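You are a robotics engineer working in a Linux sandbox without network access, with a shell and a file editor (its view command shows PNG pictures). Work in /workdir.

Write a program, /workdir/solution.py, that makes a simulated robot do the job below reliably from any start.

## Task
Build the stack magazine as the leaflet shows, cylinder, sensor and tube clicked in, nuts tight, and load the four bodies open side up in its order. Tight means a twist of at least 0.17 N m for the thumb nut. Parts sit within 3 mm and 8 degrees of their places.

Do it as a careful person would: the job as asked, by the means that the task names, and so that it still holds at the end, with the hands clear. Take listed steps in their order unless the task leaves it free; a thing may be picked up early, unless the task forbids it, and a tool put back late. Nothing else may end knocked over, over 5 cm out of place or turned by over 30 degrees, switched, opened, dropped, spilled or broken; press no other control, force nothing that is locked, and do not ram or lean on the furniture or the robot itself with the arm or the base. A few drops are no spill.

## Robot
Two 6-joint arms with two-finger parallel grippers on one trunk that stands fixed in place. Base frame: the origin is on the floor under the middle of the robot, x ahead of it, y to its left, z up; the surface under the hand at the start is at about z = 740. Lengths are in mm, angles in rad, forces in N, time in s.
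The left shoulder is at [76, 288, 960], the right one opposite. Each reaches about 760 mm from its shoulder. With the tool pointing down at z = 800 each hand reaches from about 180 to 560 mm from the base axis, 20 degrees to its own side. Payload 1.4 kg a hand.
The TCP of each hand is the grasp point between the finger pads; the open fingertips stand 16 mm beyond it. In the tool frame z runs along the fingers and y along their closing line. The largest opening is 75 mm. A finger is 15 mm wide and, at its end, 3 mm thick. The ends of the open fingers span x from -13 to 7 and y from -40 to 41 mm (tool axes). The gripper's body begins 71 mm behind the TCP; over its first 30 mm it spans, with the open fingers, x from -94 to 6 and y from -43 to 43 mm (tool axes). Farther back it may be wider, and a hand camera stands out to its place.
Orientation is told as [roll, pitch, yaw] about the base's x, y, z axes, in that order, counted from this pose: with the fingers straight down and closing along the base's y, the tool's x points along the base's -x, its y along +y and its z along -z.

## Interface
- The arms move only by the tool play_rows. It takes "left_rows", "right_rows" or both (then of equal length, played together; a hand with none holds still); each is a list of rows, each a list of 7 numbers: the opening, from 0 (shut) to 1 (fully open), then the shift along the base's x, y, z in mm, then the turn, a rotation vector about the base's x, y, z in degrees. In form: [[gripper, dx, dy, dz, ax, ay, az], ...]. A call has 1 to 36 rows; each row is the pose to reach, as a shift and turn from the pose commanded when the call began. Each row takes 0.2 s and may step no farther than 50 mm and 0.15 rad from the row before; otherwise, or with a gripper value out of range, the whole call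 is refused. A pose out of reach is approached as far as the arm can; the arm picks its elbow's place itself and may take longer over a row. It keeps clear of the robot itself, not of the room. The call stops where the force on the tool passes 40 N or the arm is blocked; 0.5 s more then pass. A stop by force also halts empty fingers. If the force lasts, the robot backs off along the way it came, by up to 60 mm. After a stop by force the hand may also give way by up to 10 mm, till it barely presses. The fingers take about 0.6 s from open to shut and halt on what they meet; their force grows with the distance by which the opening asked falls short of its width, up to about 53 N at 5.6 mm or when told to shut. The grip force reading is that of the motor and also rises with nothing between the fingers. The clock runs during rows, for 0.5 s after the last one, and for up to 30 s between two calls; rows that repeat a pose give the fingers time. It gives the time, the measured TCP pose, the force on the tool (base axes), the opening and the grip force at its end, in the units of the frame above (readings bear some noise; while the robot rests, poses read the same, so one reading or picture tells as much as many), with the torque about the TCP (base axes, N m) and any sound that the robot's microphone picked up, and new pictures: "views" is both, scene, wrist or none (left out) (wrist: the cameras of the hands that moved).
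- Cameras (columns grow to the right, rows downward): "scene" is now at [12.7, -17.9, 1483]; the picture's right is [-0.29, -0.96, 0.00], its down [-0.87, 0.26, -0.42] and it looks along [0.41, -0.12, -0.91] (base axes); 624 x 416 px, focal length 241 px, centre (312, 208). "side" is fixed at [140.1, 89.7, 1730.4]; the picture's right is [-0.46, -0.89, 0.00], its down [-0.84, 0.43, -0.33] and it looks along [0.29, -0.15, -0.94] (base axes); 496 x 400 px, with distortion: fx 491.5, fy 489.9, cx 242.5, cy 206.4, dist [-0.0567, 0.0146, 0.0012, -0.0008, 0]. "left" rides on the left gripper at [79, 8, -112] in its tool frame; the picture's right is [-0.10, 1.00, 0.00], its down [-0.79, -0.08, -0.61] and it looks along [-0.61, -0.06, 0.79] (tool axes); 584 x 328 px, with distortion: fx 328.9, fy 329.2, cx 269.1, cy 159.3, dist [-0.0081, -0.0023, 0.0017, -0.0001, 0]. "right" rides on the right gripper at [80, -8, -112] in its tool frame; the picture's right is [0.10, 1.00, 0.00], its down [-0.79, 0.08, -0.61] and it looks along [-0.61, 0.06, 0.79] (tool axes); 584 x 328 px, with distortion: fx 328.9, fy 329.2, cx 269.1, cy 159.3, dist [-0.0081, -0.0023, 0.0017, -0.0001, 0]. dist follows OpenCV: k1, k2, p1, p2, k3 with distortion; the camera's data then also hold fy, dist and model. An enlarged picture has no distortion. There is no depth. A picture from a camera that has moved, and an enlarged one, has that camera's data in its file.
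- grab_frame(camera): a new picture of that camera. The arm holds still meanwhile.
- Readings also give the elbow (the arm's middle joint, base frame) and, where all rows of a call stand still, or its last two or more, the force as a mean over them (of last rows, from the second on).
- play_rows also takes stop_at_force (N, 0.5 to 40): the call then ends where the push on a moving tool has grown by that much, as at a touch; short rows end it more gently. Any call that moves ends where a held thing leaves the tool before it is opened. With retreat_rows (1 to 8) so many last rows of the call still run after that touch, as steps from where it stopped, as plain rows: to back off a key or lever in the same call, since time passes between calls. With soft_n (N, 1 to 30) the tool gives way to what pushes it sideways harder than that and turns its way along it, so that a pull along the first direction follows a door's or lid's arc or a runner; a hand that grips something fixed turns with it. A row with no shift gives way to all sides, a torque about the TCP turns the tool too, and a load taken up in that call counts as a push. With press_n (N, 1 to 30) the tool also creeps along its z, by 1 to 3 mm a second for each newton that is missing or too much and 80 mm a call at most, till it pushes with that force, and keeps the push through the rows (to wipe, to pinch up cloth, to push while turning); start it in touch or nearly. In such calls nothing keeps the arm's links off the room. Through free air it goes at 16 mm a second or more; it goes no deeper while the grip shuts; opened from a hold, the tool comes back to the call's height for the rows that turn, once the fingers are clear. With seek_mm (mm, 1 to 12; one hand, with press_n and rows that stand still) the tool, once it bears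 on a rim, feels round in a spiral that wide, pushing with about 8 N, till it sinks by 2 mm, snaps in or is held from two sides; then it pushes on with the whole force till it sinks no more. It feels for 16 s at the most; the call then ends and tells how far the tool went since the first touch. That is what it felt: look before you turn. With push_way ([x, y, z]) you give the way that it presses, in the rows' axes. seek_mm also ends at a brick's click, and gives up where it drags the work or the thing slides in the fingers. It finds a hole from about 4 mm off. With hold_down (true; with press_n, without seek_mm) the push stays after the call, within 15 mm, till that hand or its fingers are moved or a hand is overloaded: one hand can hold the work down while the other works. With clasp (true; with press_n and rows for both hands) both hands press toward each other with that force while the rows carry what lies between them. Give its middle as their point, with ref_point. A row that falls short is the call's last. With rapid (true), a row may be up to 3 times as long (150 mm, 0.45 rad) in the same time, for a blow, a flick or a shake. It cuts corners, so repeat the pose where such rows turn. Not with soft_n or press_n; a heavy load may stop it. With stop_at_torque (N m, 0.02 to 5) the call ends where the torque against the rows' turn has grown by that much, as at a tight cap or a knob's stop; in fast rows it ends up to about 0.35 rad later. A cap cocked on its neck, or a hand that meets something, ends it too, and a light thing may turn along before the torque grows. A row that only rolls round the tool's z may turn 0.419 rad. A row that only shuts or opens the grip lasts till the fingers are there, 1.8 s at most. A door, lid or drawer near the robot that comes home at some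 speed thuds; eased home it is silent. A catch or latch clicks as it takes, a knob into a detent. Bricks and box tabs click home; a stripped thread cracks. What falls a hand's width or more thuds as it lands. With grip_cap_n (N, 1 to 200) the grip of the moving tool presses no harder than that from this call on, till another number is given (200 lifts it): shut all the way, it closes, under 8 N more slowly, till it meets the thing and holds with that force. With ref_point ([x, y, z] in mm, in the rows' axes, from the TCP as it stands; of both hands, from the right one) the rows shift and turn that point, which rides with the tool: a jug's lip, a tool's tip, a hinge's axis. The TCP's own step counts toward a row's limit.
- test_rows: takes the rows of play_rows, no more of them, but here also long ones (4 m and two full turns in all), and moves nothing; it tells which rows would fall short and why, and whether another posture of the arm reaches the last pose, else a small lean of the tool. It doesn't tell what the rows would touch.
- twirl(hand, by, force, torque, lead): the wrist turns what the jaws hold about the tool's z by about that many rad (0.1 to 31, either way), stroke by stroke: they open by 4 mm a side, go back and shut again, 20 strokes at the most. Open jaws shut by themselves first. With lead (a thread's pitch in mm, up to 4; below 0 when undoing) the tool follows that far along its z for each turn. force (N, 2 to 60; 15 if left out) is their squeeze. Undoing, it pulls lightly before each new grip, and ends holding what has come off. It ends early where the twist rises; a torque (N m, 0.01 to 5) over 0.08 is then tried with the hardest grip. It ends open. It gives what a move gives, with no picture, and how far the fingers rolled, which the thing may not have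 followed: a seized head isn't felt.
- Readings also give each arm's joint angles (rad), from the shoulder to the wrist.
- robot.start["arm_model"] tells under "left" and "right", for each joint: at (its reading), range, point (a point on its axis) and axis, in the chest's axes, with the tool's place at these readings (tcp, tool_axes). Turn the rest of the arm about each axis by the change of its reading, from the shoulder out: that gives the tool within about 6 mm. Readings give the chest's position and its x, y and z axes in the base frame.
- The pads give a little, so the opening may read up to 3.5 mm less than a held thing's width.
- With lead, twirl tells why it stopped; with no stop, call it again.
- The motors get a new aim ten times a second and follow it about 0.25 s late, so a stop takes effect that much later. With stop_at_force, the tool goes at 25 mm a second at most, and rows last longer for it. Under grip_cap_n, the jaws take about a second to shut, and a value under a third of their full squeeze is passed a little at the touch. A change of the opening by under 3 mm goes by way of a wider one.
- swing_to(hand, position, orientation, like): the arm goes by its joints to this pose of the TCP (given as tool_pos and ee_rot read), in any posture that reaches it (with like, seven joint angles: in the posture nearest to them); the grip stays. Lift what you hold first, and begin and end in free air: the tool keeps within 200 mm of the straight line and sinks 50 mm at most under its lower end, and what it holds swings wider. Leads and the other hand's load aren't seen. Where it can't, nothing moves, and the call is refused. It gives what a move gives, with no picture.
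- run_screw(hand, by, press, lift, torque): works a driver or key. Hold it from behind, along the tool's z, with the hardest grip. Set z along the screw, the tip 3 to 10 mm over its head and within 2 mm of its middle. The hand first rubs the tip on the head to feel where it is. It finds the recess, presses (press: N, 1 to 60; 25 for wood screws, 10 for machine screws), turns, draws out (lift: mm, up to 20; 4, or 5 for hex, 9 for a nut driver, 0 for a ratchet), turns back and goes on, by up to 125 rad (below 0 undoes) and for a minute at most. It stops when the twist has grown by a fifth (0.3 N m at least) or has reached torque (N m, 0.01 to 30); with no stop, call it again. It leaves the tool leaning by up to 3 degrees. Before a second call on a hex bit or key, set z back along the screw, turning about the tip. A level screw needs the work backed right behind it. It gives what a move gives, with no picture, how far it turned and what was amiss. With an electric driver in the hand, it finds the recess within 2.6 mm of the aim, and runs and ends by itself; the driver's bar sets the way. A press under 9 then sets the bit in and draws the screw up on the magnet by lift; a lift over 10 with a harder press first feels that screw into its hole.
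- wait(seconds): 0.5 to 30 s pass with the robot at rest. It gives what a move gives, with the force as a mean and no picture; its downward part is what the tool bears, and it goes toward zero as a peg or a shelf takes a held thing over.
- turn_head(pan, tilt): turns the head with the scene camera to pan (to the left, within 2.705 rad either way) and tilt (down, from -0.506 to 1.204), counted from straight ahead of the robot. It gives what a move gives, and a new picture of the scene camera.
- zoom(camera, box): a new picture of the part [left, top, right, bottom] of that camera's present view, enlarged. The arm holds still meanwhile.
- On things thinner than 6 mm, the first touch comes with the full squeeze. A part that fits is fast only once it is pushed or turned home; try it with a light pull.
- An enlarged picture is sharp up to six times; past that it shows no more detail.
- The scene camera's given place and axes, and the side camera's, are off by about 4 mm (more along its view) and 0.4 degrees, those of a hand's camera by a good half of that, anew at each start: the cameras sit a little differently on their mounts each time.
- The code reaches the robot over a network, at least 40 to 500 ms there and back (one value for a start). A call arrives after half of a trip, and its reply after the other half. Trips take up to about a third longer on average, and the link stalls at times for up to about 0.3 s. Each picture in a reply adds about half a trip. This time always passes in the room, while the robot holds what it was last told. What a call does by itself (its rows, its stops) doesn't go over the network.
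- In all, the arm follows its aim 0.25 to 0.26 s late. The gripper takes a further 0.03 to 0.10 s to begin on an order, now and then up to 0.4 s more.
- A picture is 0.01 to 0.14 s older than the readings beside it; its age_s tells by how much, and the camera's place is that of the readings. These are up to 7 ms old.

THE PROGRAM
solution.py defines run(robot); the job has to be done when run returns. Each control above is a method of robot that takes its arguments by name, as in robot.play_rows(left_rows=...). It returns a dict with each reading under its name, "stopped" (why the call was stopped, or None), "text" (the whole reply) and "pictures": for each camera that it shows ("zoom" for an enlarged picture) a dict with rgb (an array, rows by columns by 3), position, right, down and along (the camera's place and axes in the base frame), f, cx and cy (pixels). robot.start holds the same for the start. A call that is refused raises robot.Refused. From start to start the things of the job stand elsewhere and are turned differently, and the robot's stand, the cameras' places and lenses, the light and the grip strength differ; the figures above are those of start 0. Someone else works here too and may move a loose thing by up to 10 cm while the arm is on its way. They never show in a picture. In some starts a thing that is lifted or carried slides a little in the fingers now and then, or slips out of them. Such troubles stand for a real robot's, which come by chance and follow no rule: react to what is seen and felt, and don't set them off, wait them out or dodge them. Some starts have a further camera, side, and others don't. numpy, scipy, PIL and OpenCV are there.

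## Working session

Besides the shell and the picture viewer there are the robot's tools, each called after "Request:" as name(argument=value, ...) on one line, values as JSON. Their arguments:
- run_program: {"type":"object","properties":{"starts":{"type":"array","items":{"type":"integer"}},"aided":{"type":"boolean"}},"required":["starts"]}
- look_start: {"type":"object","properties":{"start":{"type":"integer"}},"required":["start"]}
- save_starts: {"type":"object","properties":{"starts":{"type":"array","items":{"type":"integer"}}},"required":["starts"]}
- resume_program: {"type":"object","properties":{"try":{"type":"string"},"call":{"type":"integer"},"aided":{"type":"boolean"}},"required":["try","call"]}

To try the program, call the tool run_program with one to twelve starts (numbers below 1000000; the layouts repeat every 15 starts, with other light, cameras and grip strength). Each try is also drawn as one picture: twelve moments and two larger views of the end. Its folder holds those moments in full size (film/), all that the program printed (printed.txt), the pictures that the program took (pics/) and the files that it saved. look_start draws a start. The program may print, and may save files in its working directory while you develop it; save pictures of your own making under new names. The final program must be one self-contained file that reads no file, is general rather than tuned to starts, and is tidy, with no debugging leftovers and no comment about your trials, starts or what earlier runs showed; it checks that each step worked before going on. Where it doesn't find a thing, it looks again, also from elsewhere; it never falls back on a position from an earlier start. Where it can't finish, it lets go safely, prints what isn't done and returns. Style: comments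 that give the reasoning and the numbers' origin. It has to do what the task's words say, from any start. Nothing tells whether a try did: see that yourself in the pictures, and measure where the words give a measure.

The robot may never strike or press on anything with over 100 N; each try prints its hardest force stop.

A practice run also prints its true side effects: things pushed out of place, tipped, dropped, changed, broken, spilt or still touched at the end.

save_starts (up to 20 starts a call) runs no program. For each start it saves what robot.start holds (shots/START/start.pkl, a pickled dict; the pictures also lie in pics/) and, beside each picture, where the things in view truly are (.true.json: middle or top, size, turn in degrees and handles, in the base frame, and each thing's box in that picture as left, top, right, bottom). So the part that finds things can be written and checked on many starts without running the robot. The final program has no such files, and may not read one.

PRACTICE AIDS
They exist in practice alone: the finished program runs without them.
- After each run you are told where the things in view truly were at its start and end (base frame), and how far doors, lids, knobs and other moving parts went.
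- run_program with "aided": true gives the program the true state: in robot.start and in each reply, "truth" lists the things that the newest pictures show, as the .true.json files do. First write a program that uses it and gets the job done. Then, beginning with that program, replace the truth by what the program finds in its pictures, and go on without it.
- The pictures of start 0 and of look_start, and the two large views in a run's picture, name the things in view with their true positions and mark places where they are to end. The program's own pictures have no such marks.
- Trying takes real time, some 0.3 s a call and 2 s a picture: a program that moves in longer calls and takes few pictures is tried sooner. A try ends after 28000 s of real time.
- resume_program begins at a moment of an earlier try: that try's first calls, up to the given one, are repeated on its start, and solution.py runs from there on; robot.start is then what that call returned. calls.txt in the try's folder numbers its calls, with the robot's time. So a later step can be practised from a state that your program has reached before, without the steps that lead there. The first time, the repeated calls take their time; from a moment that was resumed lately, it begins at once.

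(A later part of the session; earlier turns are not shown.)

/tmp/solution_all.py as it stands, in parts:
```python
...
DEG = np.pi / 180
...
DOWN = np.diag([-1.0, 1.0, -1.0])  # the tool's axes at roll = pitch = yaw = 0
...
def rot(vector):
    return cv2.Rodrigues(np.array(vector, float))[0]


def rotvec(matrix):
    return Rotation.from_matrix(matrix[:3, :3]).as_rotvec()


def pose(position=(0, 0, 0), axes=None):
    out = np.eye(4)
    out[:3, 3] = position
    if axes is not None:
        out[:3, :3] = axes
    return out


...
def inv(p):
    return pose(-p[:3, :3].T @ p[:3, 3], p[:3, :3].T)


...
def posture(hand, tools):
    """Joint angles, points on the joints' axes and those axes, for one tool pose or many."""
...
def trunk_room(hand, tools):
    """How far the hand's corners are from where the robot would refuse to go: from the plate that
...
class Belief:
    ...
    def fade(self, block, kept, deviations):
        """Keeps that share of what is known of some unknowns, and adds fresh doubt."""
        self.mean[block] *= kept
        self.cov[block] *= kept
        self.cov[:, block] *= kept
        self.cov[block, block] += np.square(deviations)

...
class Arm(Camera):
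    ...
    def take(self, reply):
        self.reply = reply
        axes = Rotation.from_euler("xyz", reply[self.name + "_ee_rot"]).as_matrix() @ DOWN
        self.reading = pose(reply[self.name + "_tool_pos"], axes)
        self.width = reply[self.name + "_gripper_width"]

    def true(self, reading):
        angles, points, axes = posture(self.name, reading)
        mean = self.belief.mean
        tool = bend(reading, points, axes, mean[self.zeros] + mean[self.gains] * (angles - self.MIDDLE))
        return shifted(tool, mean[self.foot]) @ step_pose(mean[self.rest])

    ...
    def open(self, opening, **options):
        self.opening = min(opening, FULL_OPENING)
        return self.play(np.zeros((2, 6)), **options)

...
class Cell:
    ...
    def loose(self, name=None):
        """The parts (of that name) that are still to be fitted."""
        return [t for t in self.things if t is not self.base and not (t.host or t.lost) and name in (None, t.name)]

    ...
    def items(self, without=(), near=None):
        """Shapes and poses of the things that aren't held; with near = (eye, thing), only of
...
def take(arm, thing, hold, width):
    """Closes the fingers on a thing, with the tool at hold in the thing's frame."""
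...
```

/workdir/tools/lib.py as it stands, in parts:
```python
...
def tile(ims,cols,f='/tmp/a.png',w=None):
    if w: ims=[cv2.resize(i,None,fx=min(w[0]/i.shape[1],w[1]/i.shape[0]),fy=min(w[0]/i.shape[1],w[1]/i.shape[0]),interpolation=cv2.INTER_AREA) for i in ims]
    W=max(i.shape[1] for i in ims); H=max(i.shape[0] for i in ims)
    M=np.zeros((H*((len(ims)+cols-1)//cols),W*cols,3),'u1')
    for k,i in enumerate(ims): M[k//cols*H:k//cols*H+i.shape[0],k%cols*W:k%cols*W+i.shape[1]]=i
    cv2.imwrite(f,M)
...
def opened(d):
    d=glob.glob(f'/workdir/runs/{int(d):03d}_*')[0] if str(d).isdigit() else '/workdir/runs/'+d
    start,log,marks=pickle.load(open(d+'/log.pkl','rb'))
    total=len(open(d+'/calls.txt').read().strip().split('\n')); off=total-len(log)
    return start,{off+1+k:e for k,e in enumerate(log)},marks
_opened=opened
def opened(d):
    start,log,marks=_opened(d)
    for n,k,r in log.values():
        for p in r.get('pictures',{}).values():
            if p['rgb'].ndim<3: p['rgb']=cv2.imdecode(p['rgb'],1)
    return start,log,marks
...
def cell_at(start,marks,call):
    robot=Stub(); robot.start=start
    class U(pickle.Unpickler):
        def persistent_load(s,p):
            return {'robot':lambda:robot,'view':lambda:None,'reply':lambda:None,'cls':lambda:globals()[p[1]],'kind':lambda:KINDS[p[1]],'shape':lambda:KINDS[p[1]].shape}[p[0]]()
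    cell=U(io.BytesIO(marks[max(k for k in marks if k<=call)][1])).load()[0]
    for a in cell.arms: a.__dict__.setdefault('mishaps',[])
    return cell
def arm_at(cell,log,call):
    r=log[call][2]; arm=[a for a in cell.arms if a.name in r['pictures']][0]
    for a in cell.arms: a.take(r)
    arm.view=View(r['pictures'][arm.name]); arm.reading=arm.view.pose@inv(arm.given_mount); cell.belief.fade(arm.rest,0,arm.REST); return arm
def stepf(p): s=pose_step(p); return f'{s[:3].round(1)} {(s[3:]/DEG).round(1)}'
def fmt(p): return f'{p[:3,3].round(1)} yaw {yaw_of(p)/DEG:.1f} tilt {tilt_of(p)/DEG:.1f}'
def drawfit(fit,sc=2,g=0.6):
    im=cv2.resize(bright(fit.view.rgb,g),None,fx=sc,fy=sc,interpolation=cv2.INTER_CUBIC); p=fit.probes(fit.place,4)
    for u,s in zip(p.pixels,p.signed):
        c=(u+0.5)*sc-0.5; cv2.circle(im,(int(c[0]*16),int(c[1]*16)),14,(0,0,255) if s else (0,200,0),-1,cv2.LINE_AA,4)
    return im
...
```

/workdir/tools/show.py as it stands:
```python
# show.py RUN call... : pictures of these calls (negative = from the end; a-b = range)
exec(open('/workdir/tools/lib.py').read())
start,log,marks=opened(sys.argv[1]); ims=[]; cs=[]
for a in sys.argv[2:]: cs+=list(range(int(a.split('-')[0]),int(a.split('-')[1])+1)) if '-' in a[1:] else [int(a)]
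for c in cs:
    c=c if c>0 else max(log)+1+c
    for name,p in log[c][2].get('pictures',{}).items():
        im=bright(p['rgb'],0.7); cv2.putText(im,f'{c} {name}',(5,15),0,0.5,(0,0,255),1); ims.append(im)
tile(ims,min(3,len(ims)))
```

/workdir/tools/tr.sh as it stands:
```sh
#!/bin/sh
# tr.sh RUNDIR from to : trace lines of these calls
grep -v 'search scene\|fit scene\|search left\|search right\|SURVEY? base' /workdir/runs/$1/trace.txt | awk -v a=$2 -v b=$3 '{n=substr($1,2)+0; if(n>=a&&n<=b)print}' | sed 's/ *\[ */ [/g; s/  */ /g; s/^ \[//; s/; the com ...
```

View /tmp/a.png

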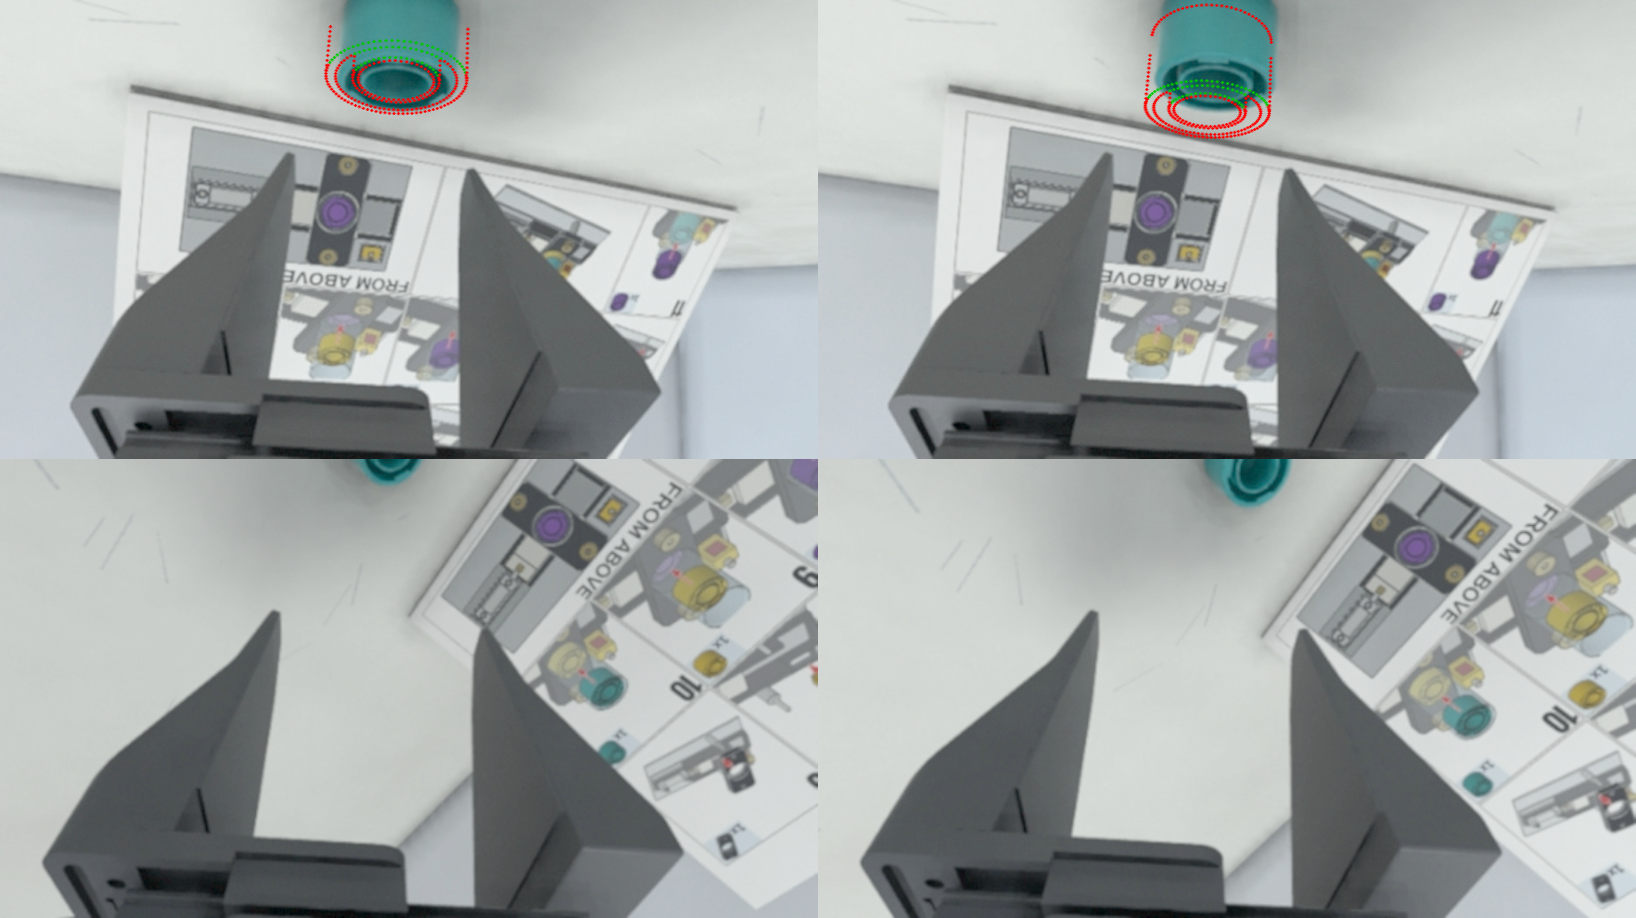

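```bash
cd /workdir && export OMP_NUM_THREADS=1 && cat > /tmp/t1.py <<'E'
exec(open('/workdir/tools/lib.py').read())
import sys
for s in (45,46,47,48,49,50,51,52,53,55,56,57):
  start,log,marks=_opened(f'032_start{s}')
  ks=sorted(marks)
  for c in (ks if s==49 else [ks[0],ks[-1]]):
    cell=cell_at(start,marks,c); b=cell.belief
    if s==49 and c>230 : continue
    print(s,c,*[f"{a.name[0]} {(b.mean[a.zeros]/DEG).round(1)} {(b.mean[a.gains]*100).round(1)} {b.mean[a.foot].round(0)}".replace('  ',' ') for a in cell.arms[(s==49):]])
E
python3 /tmp/t1.py; tools/tr.sh 032_start49 0 150 150
```

```text
45 19 l [-0.8 -0.2 0.4 0.6 -2.3 1. ] [-0.4 -0.3 0.4 -0. -0. -0.2] [ 2. -1. -3.] r [-0.6 0.2 1.5 2.8 -1.3 -2.1] [-1.  0.1 -0.1 -0.1 -0.1 -0.1] [11. 1. 1.]
45 408 l [-1.1 -0.2 0.9 -0.3 -2.3 0.8] [-0.3 0.1 -0.7 -0.7 -0.1 -0.1] [5. 3. 2.] r [-0.6 2.5 -1.3 3.7 -1.1 -1.7] [-0.9 -1.1 -0.4 0.2 -0.2 -0.1] [9. 1. 6.]
46 19 l [-0.4 -0.5 0.9 1.9 -1.8 -1.8] [-0.7 -0.1 0.  0.1 -0.1 -0.1] [ 8. -5. -1.] r [-0.1 -0.2 0.7 0.9 1.2 -0. ] [-0.6 0.2 -0. -0.1 -0. -0.1] [-0. 3. 1.]
46 358 l [-0.9 -1.  1.4 1.7 -2.1 -2.3] [-0.3 0.7 -0.9 -1.4 0.2 -0.1] [ 9. -0. -2.] r [0.2 0. 0.9 0.2 1.2 0.5] [-0.2 -0.4 -1.1 -0.5 1.1 -0.1] [1. 1. 4.]
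47 19 l [-0.6 -0.6 0. -1.1 -0.2 -0.7] [-0.8 0.1 0. -0.1 -0.1 -0.1] [-5. -0. -4.] r [ 0.6 0.  0.4 2.1 2.9 -2. ] [-0.4 -0.1 0. -0. -0. -0. ] [7. 3. 1.]
47 117 l [-0.8 -1.3 1.3 -2.2 -0.1 -0.9] [-0.2 0.6 -1.1 -1.7 0.9 0.1] [-4. 2. -2.] r [ 0.7 -0.3 0.5 2.3 2.9 -1.8] [-0.5 -0.5 -0.9 -1.2 -0.1 -0. ] [ 7. 3. -1.]
48 19 l [-0.8 -0.3 0.6 1.6 -2.  4.5] [-0.7 -0. -0.1 0.1 -0.1 -0.1] [ 2. -0. -2.] r [0. 0.2 1.2 2.1 0.8 0.6] [-0.9 0.3 -0.3 0. -0.1 -0.2] [5. 4. 2.]
48 402 l [-0.3 -0.4 -0.2 2.3 -2.  4.7] [-0.4 -0.2 -0.9 -1.3 0.2 -0. ] [-0. 0. -6.] r [0.2 0.4 0.5 2.5 0.9 0.7] [-0.9 0.3 -1.5 -0.9 0.5 -0.1] [7. 7. 2.]
49 19 r [ 1.1 -0.8 -2.8 -3.3 -0.7 5.7] [-0.8 0.8 -0.8 0.2 -0.1 -0.1] [-26. -10. -14.]
49 30 r [ 1.1 -0.8 -2.8 -3.3 -0.7 5.7] [-0.7 0.8 -0.8 0.3 -0.1 -0.1] [-26. -11. -14.]
49 40 r [ 0.9 -0.8 -2.8 -3.3 -0.7 5.6] [-0.8 0.8 -0.9 0.3 -0.1 -0.1] [-26. -12. -14.]
49 49 r [ 0.9 -0.8 -2.7 -3.3 -0.7 5.7] [-0.8 0.8 -0.9 0.3 -0.1 -0.1] [-27. -12. -14.]
49 54 r [ 0.9 -0.8 -2.7 -3.3 -0.7 5.7] [-0.8 0.8 -0.8 0.2 -0.1 -0.1] [-27. -11. -14.]
49 67 r [ 0.9 -0.8 -2.7 -3.3 -0.7 5.7] [-0.8 0.8 -0.8 0.2 -0.1 -0.1] [-27. -12. -14.]
49 77 r [ 0.9 -0.8 -2.7 -3.3 -0.7 5.7] [-0.8 0.8 -0.8 0.2 -0.1 -0.1] [-27. -11. -14.]
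49 87 r [ 0.3 -0.8 -0.8 -5.6 -0.9 4.9] [-1.4 1.2 -1.7 -0. -0.1 -0.1] [-31. -5. -2.]
49 96 r [ 0.3 -0.8 -0.9 -5.5 -0.8 5. ] [-1.4 1.2 -1.8 -0. -0. -0.1] [-31. -5. -3.]
49 101 r [ 0.3 -0.8 -0.9 -5.5 -0.8 5. ] [-1.4 1.2 -1.8 -0.1 -0. -0.1] [-31. -5. -3.]
49 114 r [ 0.3 -0.8 -0.9 -5.5 -0.8 5. ] [-1.4 1.2 -1.8 -0.1 -0. -0.1] [-31. -5. -3.]
49 125 r [ 0.3 -0.8 -0.9 -5.5 -0.8 5.1] [-1.4 1.2 -1.8 -0.1 -0.1 -0.1] [-31. -5. -2.]
49 141 r [ 0.3 -0.7 -0.9 -5.5 -0.9 4.9] [-1.4 1.2 -1.7 -0. -0. -0.1] [-31. -4. -2.]
49 150 r [ 0.2 -0.7 -0.9 -5.5 -0.9 4.9] [-1.4 1.2 -1.7 -0. -0. -0.1] [-31. -4. -2.]
49 168 r [ 0.3 -0.7 -0.9 -5.5 -0.9 4.9] [-1.4 1.2 -1.7 -0. -0. -0.1] [-31. -4. -2.]
49 179 r [ 0.3 -0.8 -0.9 -5.5 -0.9 5. ] [-1.4 1.2 -1.7 -0. -0. -0.1] [-31. -5. -2.]
49 191 r [ 0.3 -0.8 -0.9 -5.5 -0.9 5. ] [-1.4 1.2 -1.7 -0. -0. -0.1] [-31. -5. -2.]
49 204 r [ 0.3 -0.7 -0.9 -5.5 -0.9 5. ] [-1.4 1.2 -1.7 -0. -0. -0.1] [-31. -5. -2.]
49 214 r [ 0.3 -0.7 -0.9 -5.5 -0.9 5. ] [-1.4 1.2 -1.7 -0. -0. -0.1] [-31. -4. -2.]
50 19 l [ 0.2 0.2 -0.  3.1 -1. -1. ] [-0.8 0. -0.4 0.4 -0.1 -0.2] [ 1. -1. -2.] r [ 0. -0.5 0.8 0.6 -1.3 -2.6] [-0.6 0. -0.  0. -0.1 -0.1] [-1. 2. -2.]
50 35 l [-0.9 0.5 -0.6 3.5 -1.4 -2. ] [-1.2 0.1 -0.4 -0.4 0.7 -0.1] [ 5. 4. -1.] r [ 0. -0.5 0.8 0.6 -1.3 -2.6] [-0.6 0. -0.  0. -0.1 -0.1] [-2. 1. -2.]
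51 19 l [ 0.9 -0.6 0.7 0.4 2.  0.4] [-0.7 0.3 -0.1 -0. -0. -0.1] [-2. 3. -2.] r [-1.1 -0.5 -0.2 -1.3 -2.9 5.8] [-0.3 0.3 -0. -0.1 0.1 -0.3] [-13. -0. -5.]
51 376 l [ 0.4 0.  0.8 -0.3 1.9 -0.3] [-0.2 -0.5 -0.9 -1.  2.4 0. ] [-1. 6. 2.] r [-0.8 0.1 -0.2 -2.2 -2.7 6.1] [-0.5 0.2 -0.9 -1.1 0.2 0. ] [-16. -5.  2.]
52 19 l [-0. -0.8 1.2 1.1 -2.3 -1.2] [-0.5 -0.1 0.1 -0.1 -0.1 -0.2] [-3. -2. -2.] r [ 1.3 -0.7 0.6 -1.7 0.7 -5.6] [-0.4 0.2 -0.2 -0.1 -0.  0.1] [-5. 1. -2.]
52 569 l [-0.1 -0.6 1.1 0.8 -2.3 -1.8] [-0.3 0.2 -1. -0.6 -0. -0. ] [ 1. -1. 1.] r [ 0.7 0.7 0.7 -3.  0.2 -6.6] [-0.4 -0.8 -0.8 -0.7 0.2 0.1] [-7. 4. 8.]
53 19 l [ 0.2 -0.4 0.7 -0.1 -1.2 -2.6] [-0.6 0.1 0.2 -0.1 -0. -0.2] [-7. -3. -2.] r [ 0.7 -0.4 1.  0.8 -0.1 -4. ] [-0.7 0.  0.2 -0.2 -0. -0.2] [ 3. -1. -1.]
53 118 l [-0.3 -0.5 0.3 0.1 -1.5 -3.3] [-0.2 1.8 0.1 -0.5 0.5 -0.2] [-2. 0. -1.] r [ 0.6 -0.1 0.4 0.7 -0.2 -4.1] [-0.7 0.3 -0.5 -0.1 -0. -0. ] [ 3. -2. -0.]
55 19 l [ 0.3 -1.  0.8 0.5 -0.3 -0.9] [-1.1 -0.1 -0.1 0.1 -0.1 -0.1] [ 0. -2. -5.] r [-0.6 0.2 1.5 2.2 0.9 3.3] [-0.9 0.2 0.2 -0.1 -0.1 -0. ] [6. 8. 3.]
55 575 l [-0.1 -0.7 1.2 -0.3 -0.3 -1.5] [-0.3 0.5 -0.8 -0.8 0.7 -0. ] [ 2. 3. -0.] r [1. 1.9 0.2 2.3 1.5 5.1] [-0.5 -4.2 -1.9 -1.5 1.2 0.3] [14. -4. 8.]
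56 19 l [-0.3 -0.6 -1. -2. -0.3 0.2] [-0.7 0.4 -0.2 -0. -0.1 -0.2] [-9. 5. -6.] r [-1.6 0.6 0.9 2.3 -2.5 -1.8] [-0.7 0.6 -0.2 -0.1 0. -0.2] [11. 5. 4.]
56 484 l [-0.5 0.5 -0.9 -3. -0.1 0.5] [-0.3 -0.5 -0.8 -1.4 0.1 0. ] [-11.  7.  2.] r [-1.8 -0.6 2.4 1.5 -2.5 -0.8] [ 0.3 0.1 -2. -0.  0.6 0. ] [14. 5. 2.]
57 19 l [ 0.7 -0.8 0.7 0.5 0.8 -1.6] [-0.6 -0.  0.1 -0. -0. -0.1] [ 0. -2. -2.] r [ 0.6 -0.8 0.2 -0.9 2.1 2.7] [-0.7 -0.1 0. -0. -0.1 -0.1] [-6. 4. -6.]
57 631 l [ 0.6 0.1 0.1 0.1 0.8 -1.9] [-0.4 -0.1 -0.8 -1.  0.6 0. ] [-5. -2. 1.] r [ 1.1 -0.1 -0.3 -1.3 2.6 3. ] [-0.2 -0.8 -1.1 -2.3 1.4 0.1] [-8. -2. -1.]
0 0s] fingers True [-1.2 0.3 -0.5] [0.2 -0. 0.1]
0 0s] fingers True [-0.9 -0.3 3. ] [0.1 -0. -0.1]
12 7s] room 330 500 [744. -66.7 740. ] yaw -86.7 tilt 0.0 ['p', 'y', 't', 'p']
13 36s] fit left base sup 0.92 innov [6.7 7.2 0.9] [-0.1 -2.3 1.6]
17 60s] fit right base sup 0.93 innov [17.5 7.3 -13.6] [-3.1 -5.4 4.9]
18 66s] fit right base sup 0.96 innov [-3.1 2.6 3.1] [-0.2 -0.3 -0.1]
19 73s] -- drag base:l lean 0/0 w16 cost 32.1 from [571. -4.] to [451. 42.] -70 base [571. -4. 740.] yaw -98.8 tilt 0.0 TRUE [571.0, -11.0] z [740.0, 
19 73s] -- aside bridge:l lean 5/5 w56 cost 4.0 from [426. 49.] to [430. 390.] 100
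25 98s] took bridge in 6 w 55.8 gf 52.6
27 103s] held bridge d1 sup 0.93 [1.2 0. 1.6] [-0. -0.4 -0.1] w 55.8
30 110s] -- drag base:l lean 0/0 w16 cost 28.2 from [571. -4.] to [450. 42.] -70 base [570.5 -4.1 740. ] yaw -98.7 tilt 0.0 TRUE [571.0, -11.0] z [740
30 110s] -- aside nut:l lean 0/0 w22 cost 4.2 from [429. -95.] to [380. 270.] 80
33 124s] fit left nut sup 0.60 innov [0.1 1.3 -0.3] [0. 0. 0.1]
34 128s] fit left nut sup 0.56 innov [-0.5 -0.1 0.3] [-0. -0. 0.]
35 130s] took nut in 5 w 20.3 gf 52.9
37 134s] held nut d1 sup 0.77 [-0. -0.1 -0. ] [0.1 -0.1 0. ] w 20.3
40 140s] -- drag base:l lean 0/0 w16 cost 24.3 from [572. -7.] to [451. 40.] -70 base [571.5 -6.6 740. ] yaw -98.9 tilt 0.0 TRUE [571.0, -11.0] z [740
45 158s] took base in 5 w 15.3 gf 53.2
49 168s] fit left base sup 0.98 innov [3.8 7.2 0.4] [-0.2 0. 1.1]
49 168s] -- drag base:l lean 0/0 w16 cost 22.1 from [508. 24.] to [469. 6.] -42 base [507.9 23.6 740. ] yaw -75.8 tilt 0.0 TRUE [509.0, 20.0] z [740.0
53 186s] took base in 4 w 15.9 gf 52.8
54 192s] !!!!! TROUBLE the left arm was held up (short of its goal) < work bring_base drag follow play_poses
67 202s] -- drag base:l lean 0/0 w16 cost 26.1 from [482. 0.] to [472. -15.] -36 base [482.2 0. 740. ] yaw -58.9 tilt 0.0 TRUE [482.0, -4.0] z [740.0,
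67 202s] -- aside yellow body:l lean 0/0 w40 cost 4.2 from [368. -80.] to [380. 180.] -160
71 236s] took yellow body in 4 w 39.1 gf 53.0
74 247s] held yellow body d1 sup 0.93 [-0.4 -0.1 -0.8] [0.2 -0.7 0. ] w 39.1
77 253s] -- drag base:l lean 0/0 w16 cost 25.6 from [481. 1.] to [448. 10.] -64 base [481.2 1.1 740. ] yaw -58.9 tilt 0.0 TRUE [482.0, -4.0] z [740.0,
77 253s] -- aside purple body:r lean 0/0 w40 cost 4.6 from [424. -150.] to [380. -420.] -20
79 264s] fit right purple body sup 0.84 innov [4.9 -2.9 -2.9] [-0.2 0.2 0.1]
82 273s] took purple body in 5 w 38.7 gf 53.0
84 277s] held purple body d1 sup 0.83 [-0.1 0.1 0.2] [-0.1 -0.2 -0. ] w 38.7
87 283s] -- drag base:l lean 0/0 w16 cost 22.0 from [482. 1.] to [472. -14.] -35 base [482.2 1. 740. ] yaw -58.8 tilt 0.0 TRUE [482.0, -4.0] z [740.0,
92 302s] took base in 5 w 15.5 gf 53.1
96 311s] fit left base sup 0.94 innov [6.6 -7.5 0.8] [-0. -0.1 -9.3]
96 311s] -- drag base:l lean 5/5 w16 cost 22.8 from [473. -24.] to [418. 17.] -85 base [472.6 -24. 740. ] yaw -44.7 tilt 0.0 TRUE [472.0, -29.0] z [74
100 326s] took base in 4 w 15.5 gf 53.2
101 333s] !!!!! TROUBLE the left arm was held up (short of its goal) < work bring_base drag follow play_poses
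114 343s] -- drag None base [427.4 25.1 740. ] yaw -62.9 tilt 0.0 TRUE [430.0, 19.0] z [740.0, 803.0] yaw -63.0 tilt 0
114 343s] -- stop pusher:l lean 40/40 w33 cost 7.7 from [714. 293.] to [530. 150.] 180
119 387s] took pusher in 5 w 31.6 gf 53.2
122 398s] held pusher d1 sup 0.99 [-1.8 0.1 0. ] [-0.3 -0.1 0.2] w 31.6
125 404s] ===== pusher:l lean 0/0 w33 cost 0.7 from [531. 148.] to [430. 21.] -63
130 424s] took pusher in 5 w 32.0 gf 52.6
133 435s] held pusher d1 sup 0.98 [-0.5 0.1 -0.2] [-0.1 0.1 -0.1] w 32.0
136 449s] lined in 3 [0.6 -1. -0.4] [0.1 0.2 -0.2]
138 455s] at [0.2 0.9 -0.2] [0.4 -0.2 0.1] F [-1.7, 0.3, 8.1]
141 461s] seated [-0.1 1.1 0.1] [1.5 -0.3 0.2] 0.99 TRUE [433.0, 17.0] z [752.0, 774.0] yaw -63.0 tilt 0
141 461s] -- stop cylinder:l lean 0/0 w22 cost 4.8 from [492. 238.] to [530. 240.] -100
145 479s] took cylinder in 4 w 21.1 gf 53.0
147 484s] held cylinder d1 sup 0.92 [-0.6 -0.1 -0.8] [-0.1 -0. -0. ] w 21.1
150 491s] ===== cylinder:l lean 5/5 w22 cost 1.2 from [530. 240.] to [459. -32.] -63
```

```bash
cd /workdir && export OMP_NUM_THREADS=1 && cat > /tmp/t1.py <<'E'
exec(open('/workdir/tools/lib.py').read())
import sys
R=[]
for s in (45,46,47,48,49,50,51,52,53,55,56,57):
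  start,log,marks=_opened(f'032_start{s}')
  cell=cell_at(start,marks,max(marks)); b=cell.belief
  for a in cell.arms:
    a.take(start); b.mean[a.rest]=0
    d=a.true(a.reading)
    e=[(a.true(p)-p)[:3,3] for p in (pose((450,0,760),DOWN),pose((450,300*(1 if a.name=='left' else -1),760),DOWN))]
    print(s,a.name[0],a.reading[:3,3].round(),'tcp err',(d-a.reading)[:3,3].round(1),(rotvec(d@inv(a.reading))/DEG).round(1),'at 450,0',e[0].round(1),e[1].round(1),'foot',b.mean[a.foot].round())
E
python3 /tmp/t1.py
```

```text
45 l [268.  55. 960.] tcp err [ 3.4  6.  -1.5] [ 1.9 -1.4 -1.9] at 450,0 [-0.   4.  -2.3] [0.1 2.4 0.7] foot [5. 3. 2.]
45 r [ 322. -229.  960.] tcp err [ 0.1 -2.9  2.6] [-0.   5.3  1. ] at 450,0 [ -2.7 -14.   -2.6] [-5.9 -1.3 -1.4] foot [9. 1. 6.]
46 l [301. 143. 961.] tcp err [-0.6  6.  -1. ] [2.6 0.3 1.4] at 450,0 [-1.4  4.9 -2.5] [-4.2 -1.5  1.5] foot [ 9. -0. -2.]
46 r [ 314. -115.  962.] tcp err [-1.  -3.1 -0.5] [-1.6  0.2 -0.4] at 450,0 [-3.  -4.5 -1.1] [-5.6 -0.8  1.5] foot [1. 1. 4.]
47 l [322.  88. 962.] tcp err [-2.3 -4.4 -0.4] [-1.4 -2.2  0.3] at 450,0 [-3.1 -6.1 -1.3] [ 0.4 -3.7  1.2] foot [-4.  2. -2.]
47 r [ 340. -201.  961.] tcp err [-1.3 -7.  -0.1] [-3.4  1.4  2.5] at 450,0 [ 0.4 -8.6  0.8] [-4.3 -2.6  2.7] foot [ 7.  3. -1.]
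48 l [351. 184. 960.] tcp err [-5.6 10.8 -1.2] [ 2.3  0.8 -4.9] at 450,0 [-4.1 12.2 -1.3] [-7.1  7.9  0.3] foot [-0.  0. -6.]
48 r [ 260. -460.  995.] tcp err [-2.1 12.6  1.5] [ 0.8  2.9 -0.3] at 450,0 [-5.9 -5.1 -5.4] [-8.4  6.3  0.1] foot [7. 7. 2.]
49 l [288. 418. 960.] tcp err [-1.8  4.4  1.1] [ 1.5  0.8 -2. ] at 450,0 [ 2.2  6.1 -1.1] [-1.8  5.4  1.1] foot [ 1. -2.  1.]
49 r [ 332. -213.  994.] tcp err [-4.5 10.8  1.1] [ 3.5 -8.  -4.7] at 450,0 [-6.5 15.4 -3.5] [0.4 5.  1.8] foot [-27.   0.  -9.]
50 l [274.  -7. 960.] tcp err [-1.4 13.7 -0.7] [3.5 1.1 1.6] at 450,0 [-7.4 11.4 -2.1] [-8.1  0.9  0.6] foot [ 5.  4. -1.]
50 r [ 297. -259.  960.] tcp err [-8.5  1.6 -2.2] [1.2 1.  2.6] at 450,0 [-6.8 -1.9  0.3] [-7.8  2.8 -0.5] foot [-2.  1. -2.]
51 l [273.  23. 961.] tcp err [-3.9  4.9 -0.3] [-1.   1.6  0.7] at 450,0 [-4.6  6.2 -0.2] [-5.   3.1  0.4] foot [-1.  6.  2.]
51 r [ 324. -224. 1016.] tcp err [-4.9  5.9  2.1] [ 3.4 -1.8 -6.9] at 450,0 [-8.   4.1 -0.2] [-5.5  1.9  0.9] foot [-16.  -5.   2.]
52 l [274.  12. 960.] tcp err [ 0.9  8.4 -1.3] [ 2.5 -0.9  1.9] at 450,0 [-2.6  8.5 -1.7] [-8.1  4.   1.8] foot [ 1. -1.  1.]
52 r [ 294. -317.  960.] tcp err [4.2 1.2 0.6] [-0.4 -1.6  7.3] at 450,0 [-3.5  6.5 -0.5] [-0.7  3.6  0.6] foot [-7.  4.  8.]
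53 l [273.  19. 960.] tcp err [-0.6  1.   0.4] [ 0.7 -1.3  3. ] at 450,0 [-2.5  1.2 -5.2] [-4.   0.2 -0.8] foot [-2.  0. -1.]
53 r [ 312. -242.  960.] tcp err [-1.7 -3.3  0.2] [0.1 0.8 4.6] at 450,0 [-4.  -5.6 -1.9] [-2.  -0.7 -0.2] foot [ 3. -2. -0.]
55 l [306. 133. 962.] tcp err [-0.4  4.  -0.7] [ 0.2 -0.3  1.4] at 450,0 [-0.7  4.5 -2.1] [-2.4  1.8  0.5] foot [ 2.  3. -0.]
55 r [ 345. -193.  961.] tcp err [ 5.  -3.  -4.2] [-3.1  4.  -4.2] at 450,0 [ 0.2 -6.9  3. ] [-1.9  1.7  1.4] foot [14. -4.  8.]
56 l [316. 103. 962.] tcp err [ 2.4 -4.3  1. ] [-1.9 -3.2 -0.9] at 450,0 [-1.  -4.   0.2] [5.7 4.  0.6] foot [-11.   7.   2.]
56 r [ 337. -207.  961.] tcp err [-0.2 -1.3 -0.3] [ 1.7  3.5 -1. ] at 450,0 [  2.4 -12.1  -2.5] [-4.7 -0.4  1.2] foot [14.  5.  2.]
57 l [270.  44. 960.] tcp err [-2.3 -2.   1. ] [-0.6  0.6  2.7] at 450,0 [-3.4  1.3 -0.6] [-5.7 -1.2  0.9] foot [-5. -2.  1.]
57 r [ 326. -221. 1004.] tcp err [ 1.8 -0.1 -1.7] [-1.9 -2.8 -2.1] at 450,0 [-2.6  4.8 -0.3] [-0.3 -0.3  0.8] foot [-8. -2. -1.]
```

```bash
cd /workdir && export OMP_NUM_THREADS=1 && cat > /tmp/t1.py <<'E'
exec(open('/workdir/tools/lib.py').read())
start,log,marks=opened('032_start49')
cell=cell_at(start,marks,422)
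arm=arm_at(cell,log,422)
t=cell.loose('teal body')[0]
for k in (1,3,6,10):
    cell.belief.fade(arm.rest,0,k*arm.REST)
    fit=arm.fit(arm.view,t); print(k,fit.support,stepf(inv(fit.guess)@fit.place))
tile([drawfit(fit,2)],1)
print([ (q['name'],q['centre']) for q in log[422][2]['truth']])
print(fmt(arm.tool),fmt(arm.reading))
E
python3 /tmp/t1.py; grep -h 'fit right\|fit left' runs/032_*/trace.txt | grep -v 'sup 0.[0-5]' | awk '{print}' | sed 's/\[ */[/g; s/  */ /g' | awk '{z=$(NF-3); gsub(/[\[\]]/,"",z); if (z+0>2.5||z+0<-2.5) print}' | head -50
```

```text
1 0.284691287127272 [-17.1  -6.   -0.7] [-0.   0.1 -1. ]
3 0.2552109685254449 [-13.2  -4.1  -2.7] [-0.   0.1  3.6]
6 0.9509697248661853 [  1.3   2.9 -11.3] [-0.2  1.2 -0.8]
10 0.9416369940641021 [  0.8   2.7 -11.1] [-0.6  2.  -0.6]
[('magazine base', [431.0, 20.0, 771.0]), ('pusher block', [433.0, 17.0, 763.0]), ('tube bridge', [411.0, 60.0, 785.0]), ('wide-bore cylinder body', [410.0, 59.0, 764.0]), ('wide-bore cylinder body', [411.0, 59.0, 789.0]), ('wide-bore cylinder body', [667.0, -191.0, 752.0]), ('wide-bore cylinder body', [423.0, -225.0, 752.0]), ('feed cylinder', [460.0, -38.0, 775.0]), ('light sensor', [428.0, 128.0, 769.0]), ('thumb nut', [462.0, 86.0, 798.0]), ('thumb nut', [359.0, 34.0, 798.0]), ('stack tube', [411.0, 60.0, 824.0]), ('magazine leaflet', [854.0, -67.0, 873.0])]
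[ 662.1 -188.2  798.1] yaw 19.0 tilt 140.0 [ 673.3 -193.7  788.9] yaw 14.8 tilt 145.1
[17 60s] fit right base sup 0.96 innov [-18.5 5.7 13.1] [3.4 2.6 -1.5]
[17 64s] fit right base sup 0.95 innov [11.4 0.5 3.1] [-0.3 -1.9 0.8]
[13 38s] fit left base sup 0.87 innov [15.6 0.6 4.5] [-0.7 -3.5 4.4]
[17 62s] fit right base sup 0.92 innov [-12. 12.3 14.3] [3.4 1.7 1. ]
[17 60s] fit right base sup 0.93 innov [17.5 7.3 -13.6] [-3.1 -5.4 4.9]
[18 66s] fit right base sup 0.96 innov [-3.1 2.6 3.1] [-0.2 -0.3 -0.1]
[79 264s] fit right purple body sup 0.84 innov [4.9 -2.9 -2.9] [-0.2 0.2 0.1]
[13 33s] fit left base sup 0.88 innov [19.2 13.3 6.7] [2.3 -2.4 -1.6]
[17 57s] fit right base sup 0.93 innov [5.6 6. -5.1] [0.2 -4.8 6.3]
[17 53s] fit right base sup 0.95 innov [-14.9 5.1 8.8] [3.1 2.3 4.3]
[13 35s] fit left base sup 0.92 innov [-1.7 12.4 -5.9] [3.3 -0.8 0.2]
[17 59s] fit right base sup 0.89 innov [13.1 -1.5 16.1] [-4.2 -0.9 -0.3]
```

```bash
cd /workdir && export OMP_NUM_THREADS=1 && cat > /tmp/t1.py <<'E'
exec(open('/workdir/tools/lib.py').read())
start,log,marks=opened('032_start49')
cell=cell_at(start,marks,422)
arm=cell.arms[1]
for c in (421,425,437,449,463):
    k=c-1
    while 'right_tool_pos' not in log[k][2]: k-=1
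    arm.take(log[k][2]); o=arm.reading
    rows=np.array(log[c][1].get('right_rows',[]))
    if not len(rows): continue
    P=[pose(o[:3,3]+r[1:4],rot(r[4:]*DEG)@o[:3,:3]) for r in rows]
    print(c,len(P)); 
    for p in P[-3:]: print('  ',p[:3,3],posture('right',p)[0],trunk_room('right',p))
    arm.take(log[c][2]); print('  got',arm.reading[:3,3],posture('right',arm.reading)[0],log[c][2]['right_joint angles'],log[c][2]['right_wrist_force'],log[c][2]['right_moment'], log[c][2]['t'])
print(log[437][2]['text'][:1500])
E
python3 /tmp/t1.py
```

```text
425 22
   [ 219.12 -381.16  987.26] [-0.54 -0.05  1.89  1.46  0.08 -0.03] 26.91033138703392
   [ 207.08 -388.44  986.63] [-0.55 -0.07  1.91  1.47  0.02 -0.02] 21.63865225671914
   [ 201.09 -392.08  986.31] [-0.56 -0.08  1.92  1.47 -0.02 -0.02] 19.091269919301055
  got [ 202.6 -392.3  989.4] [-0.56 -0.08  1.9   1.48 -0.01 -0.02] [-0.557, -0.079, 0.0, 1.904, 1.477, 1.581, -0.023] [-2.7, 1.9, -1.0] [0.05, -0.01, -0.06] 1384.9
437 19
   [ 216.97 -379.76  988.43] [-0.55 -0.05  1.89  1.47  0.08 -0.  ] 25.792613270037464
   [ 206.46 -388.06  986.98] [-0.55 -0.07  1.91  1.47  0.01 -0.01] 21.37432630585066
   [ 201.23 -392.2   986.24] [-0.56 -0.08  1.92  1.47 -0.02 -0.02] 19.263447972082346
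  got [ 204.2 -390.2  987. ] [-0.56 -0.07  1.91  1.47  0.01 -0.02] [-0.56, -0.068, 0.0, 1.906, 1.475, 1.566, -0.019] [-2.8, 0.8, -2.0] [0.03, 0.01, 0.0] 1408.8
449 19
   [ 217.18 -380.08  988.44] [-0.55 -0.05  1.89  1.47  0.08 -0.  ] 26.17973706016285
   [ 206.64 -388.3   987.04] [-0.55 -0.07  1.9   1.47  0.01 -0.01] 21.70170146910276
   [ 201.39 -392.4   986.32] [-0.56 -0.07  1.92  1.47 -0.02 -0.02] 19.56177245666433
  got [ 204.4 -389.6  986.8] [-0.56 -0.07  1.91  1.47  0.01 -0.03] [-0.56, -0.073, 0.0, 1.911, 1.47, 1.559, -0.026] [-0.9, 0.8, -1.6] [0.0, 0.01, -0.02] 1432.5
463 18
   [ 216.71 -379.56  989.07] [-0.55 -0.05  1.88  1.48  0.08 -0.  ] 25.591601345064674
   [ 206.58 -388.    987.28] [-0.55 -0.07  1.9   1.47  0.02 -0.01] 21.58482737845324
   [ 201.54 -392.22  986.37] [-0.56 -0.07  1.91  1.47 -0.02 -0.02] 19.673547683430513
  got [ 211.4 -395.5  987.3] [-0.56 -0.08  1.9   1.44  0.01 -0.03] [-0.562, -0.084, 0.0, 1.902, 1.436, 1.564, -0.026] [-2.3, 1.9, -0.6] [-0.04, -0.04, 0.01] 1458.8
t: 1408.8
left_tool_pos: [229.2, 309.5, 978.8]
left_ee_rot: [-0.03, 0.007, 0.037]
left_wrist_force: [1.1, -0.3, 0.6]
left_moment: [0.0, 0.02, -0.02]
left_gripper_width: 48.1
left_gripper_force: 0.1
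left_joint angles: [-0.075, -0.216, 0.0, 2.025, 1.342, 1.541, -0.038]
left_elbow: [22.8, 299.3, 1218.2]
right_tool_pos: [204.2, -390.2, 987.0]
right_ee_rot: [0.009, 0.173, -0.543]
right_wrist_force: [-2.8, 0.8, -2.0]
right_moment: [0.03, 0.01, 0.0]
right_gripper_width: 62.8
right_gripper_force: 0.1
right_joint angles: [-0.56, -0.068, 0.0, 1.906, 1.475, 1.566, -0.019]
right_elbow: [60.5, -299.5, 1223.4]
right joints allow a turn about the tool's z of: [1.745, -1.745]
chest position: [-0.1, -0.1, 960.1]
chest axes: [[1.0, 0.0, 0.0], [0.0, 1.0, 0.0], [0.0, 0.0, 1.0]]
head pan, tilt: [0.201, 0.901]
stops so far: 1
stopped in row 19 (right hand): the arm was blocked; the commanded pose is now the measured one
```

```bash
cd /workdir && export OMP_NUM_THREADS=1 && tools/tr.sh 032_start48 305 375 170 | head -60; grep -i 'pusher\|bore\|tube\|bridge\|base\|cylinder' runs/032_start48/printed.txt | tail; python3 - <<'E'
exec(open('/workdir/tools/lib.py').read())
start,log,marks=_opened('032_start48')
print({k:v[0] for k,v in marks.items()})
for c in sorted(log)[::-1]:
    if 'truth' in log[c][2]:
        for q in log[c][2]['truth']: print(q['name'],q['centre'],q['yaw'],q['tilt'],q['foot_top_z'])
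        break
E
```

```text
307 1051s] stack purple body sup 0.45 z 14.8
307 1051s] stack purple body sup 0.83 z 33.4
307 1051s] stack purple body sup 0.88 z 35.1
307 1051s] stack purple body sup 0.85 z 36.8
308 1056s] fit right base sup 0.46 innov [-1.1 3.3 3.3] [0.4 0.1 -0.5]
309 1056s] stack purple body sup 0.61 z 33.1
309 1056s] stack purple body sup 0.85 z 39.3
309 1056s] stack purple body sup 0.86 z 39.7
311 1062s] stack purple body sup 0.73 z 31.3
311 1062s] stack purple body sup 0.91 z 34.5
311 1062s] stack purple body sup 0.80 z 36.9
311 1062s] !!!!! TROUBLE the purple body isn't seen on the stack < run run work new confirm_body
325 1092s] stack purple body sup 0.53 z 19.5
325 1092s] stack purple body sup 0.81 z 34.8
325 1092s] stack purple body sup 0.93 z 34.4
325 1092s] stack purple body sup 0.83 z 36.4
325 1092s] stack purple body sup 0.49 z 118.4
327 1098s] stack purple body sup 0.84 z 33.9
327 1098s] stack purple body sup 0.86 z 35.5
327 1098s] stack purple body sup 0.85 z 36.5
329 1104s] stack purple body sup 0.48 z 17.8
329 1104s] stack purple body sup 0.81 z 32.6
329 1104s] stack purple body sup 0.91 z 35.0
329 1104s] stack purple body sup 0.82 z 36.3
329 1104s] !!!!! TROUBLE the purple body isn't seen on the stack < run run work new confirm_body
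343 1134s] stack purple body sup 0.50 z 19.6
343 1134s] stack purple body sup 0.79 z 32.6
343 1134s] stack purple body sup 0.93 z 34.4
343 1134s] stack purple body sup 0.81 z 36.4
345 1140s] stack purple body sup 0.48 z 19.2
345 1140s] stack purple body sup 0.82 z 34.2
345 1140s] stack purple body sup 0.88 z 35.1
345 1140s] stack purple body sup 0.86 z 36.7
345 1140s] stack purple body sup 0.46 z 55.9
347 1146s] stack purple body sup 0.47 z 18.0
347 1146s] stack purple body sup 0.81 z 34.2
347 1146s] stack purple body sup 0.90 z 34.2
347 1146s] stack purple body sup 0.85 z 36.2
347 1146s] stack purple body sup 0.58 z 118.4
347 1146s] !!!!! TROUBLE the purple body isn't seen on the stack < run run work new confirm_body
361 1176s] stack purple body sup 0.48 z 19.7
361 1176s] stack purple body sup 0.75 z 32.1
361 1176s] stack purple body sup 0.84 z 35.7
361 1176s] stack purple body sup 0.80 z 35.9
362 1184s] ~ left row 19 (row 19: joint 4, 5 at its end (1 is at the shoulder); short by 13.0 mm and 0.105 rad)
364 1189s] stack purple body sup 0.56 z 15.1
364 1189s] stack purple body sup 0.81 z 27.2
364 1189s] stack purple body sup 0.92 z 36.4
364 1189s] stack purple body sup 0.92 z 43.9
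364 1189s] stack purple body sup 0.85 z 53.0
366 1194s] stack purple body sup 0.47 z 18.0
366 1194s] stack purple body sup 0.82 z 34.3
366 1194s] stack purple body sup 0.91 z 34.1
366 1194s] stack purple body sup 0.88 z 36.2
366 1194s] !!!!! TROUBLE the purple body isn't seen on the stack < run run work new confirm_body
{19: 'plan drag', 28: 'plan drag', 38: 'plan drag', 46: 'plan pusher', 60: 'plan cylinder', 73: 'let go', 86: 'plan drag', 88: 'plan sensor', 100: 'plan bridge', 116: 'plan nut', 130: 'tighten', 198: 'plan nut', 209: 'tighten', 278: 'plan tube', 292: 'plan purple body', 305: 'confirm body', 311: 'let go', 323: 'confirm body', 329: 'let go', 340: 'confirm body', 347: 'let go', 359: 'confirm body', 366: 'let go', 378: 'confirm body', 384: 'let go', 395: 'confirm body', 402: 'let go'}
magazine base [443.0, 12.0, 771.0] -47.0 0 [740.0, 803.0]
pusher block [445.0, 9.0, 763.0] -47.0 0 [752.0, 774.0]
tube bridge [413.0, 45.0, 785.0] -47.0 0 [778.0, 792.0]
wide-bore cylinder body [335.0, -218.0, 752.0] 103.0 0 [740.0, 765.0]
wide-bore cylinder body [497.0, -132.0, 752.0] 22.0 0 [740.0, 765.0]
wide-bore cylinder body [456.0, -201.0, 752.0] 65.0 0 [740.0, 765.0]
wide-bore cylinder body [413.0, 45.0, 788.0] -39.0 7 [773.0, 803.0]
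feed cylinder [487.0, -35.0, 774.0] -47.0 0 [758.0, 790.0]
light sensor [409.0, 115.0, 769.0] -46.0 0 [748.0, 790.0]
thumb nut [454.0, 85.0, 798.0] 77.0 0 [792.0, 804.0]
thumb nut [369.0, 5.0, 798.0] 80.0 0 [792.0, 804.0]
stack tube [413.0, 45.0, 824.0] 51.0 0 [782.0, 866.0]
```

```bash
cd /workdir && export OMP_NUM_THREADS=1 && tools/tr.sh 032_start48 46 72 170; python3 tools/show.py 032_start48 58 59 60 306 307 311; ls runs/032_start48; ls runs/032_start48/film
```

```text
46 180s] fit left base sup 0.94 innov [10.8 -5.9 0.8] [-0.1 -0.1 -17.3]
46 180s] -- drag None base [433.6 17.6 740. ] yaw -46.3 tilt 0.0 TRUE [440.0, 12.0] z [740.0, 803.0] yaw -46.0 tilt 0
46 180s] ===== pusher:l lean 0/0 w33 cost 0.2 from [420. 308.] to [435. 16.] -46
50 199s] took pusher in 4 w 31.8 gf 54.3
53 208s] held pusher d1 sup 0.95 [-0.4 0.1 0.2] [-0.1 0.3 -0.1] w 31.8
55 218s] lined in 2 [-0.3 -0.2 -1.5] [-0.2 0.3 -0.1]
57 224s] at [0.8 -0.2 -0.3] [0. 0.2 -0.2] F [1.1, -0.9, 7.1]
60 231s] seated [0.2 0. -0.3] [0.8 -0.3 0.1] 0.99 TRUE [443.0, 9.0] z [752.0, 774.0] yaw -46.0 tilt 0
60 231s] ===== cylinder:l lean 20/20 w22 cost 1.9 from [646. 320.] to [479. -28.] -46
64 246s] took cylinder in 4 w 21.3 gf 53.4
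66 251s] held cylinder d1 sup 0.84 [-0.2 -0.1 0.2] [0.1 0.2 0.5] w 21.3
68 261s] lined in 2 [0.4 -0.5 -1.3] [-0.1 -0. -0. ]
70 267s] at [0.6 -0.7 3.5] [0. 0.1 -0.1] F [-2.5, 2.3, 5.5]
71 270s] ~ snap 
calls.txt
film
film.png
log.pkl
pics
printed.txt
solution.py
trace.txt
00_0s.png
01_56s.png
02_106s.png
03_162s.png
04_231s.png
05_324s.png
06_457s.png
07_635s.png
08_876s.png
09_1028s.png
10_1159s.png
11_1294s.png
```

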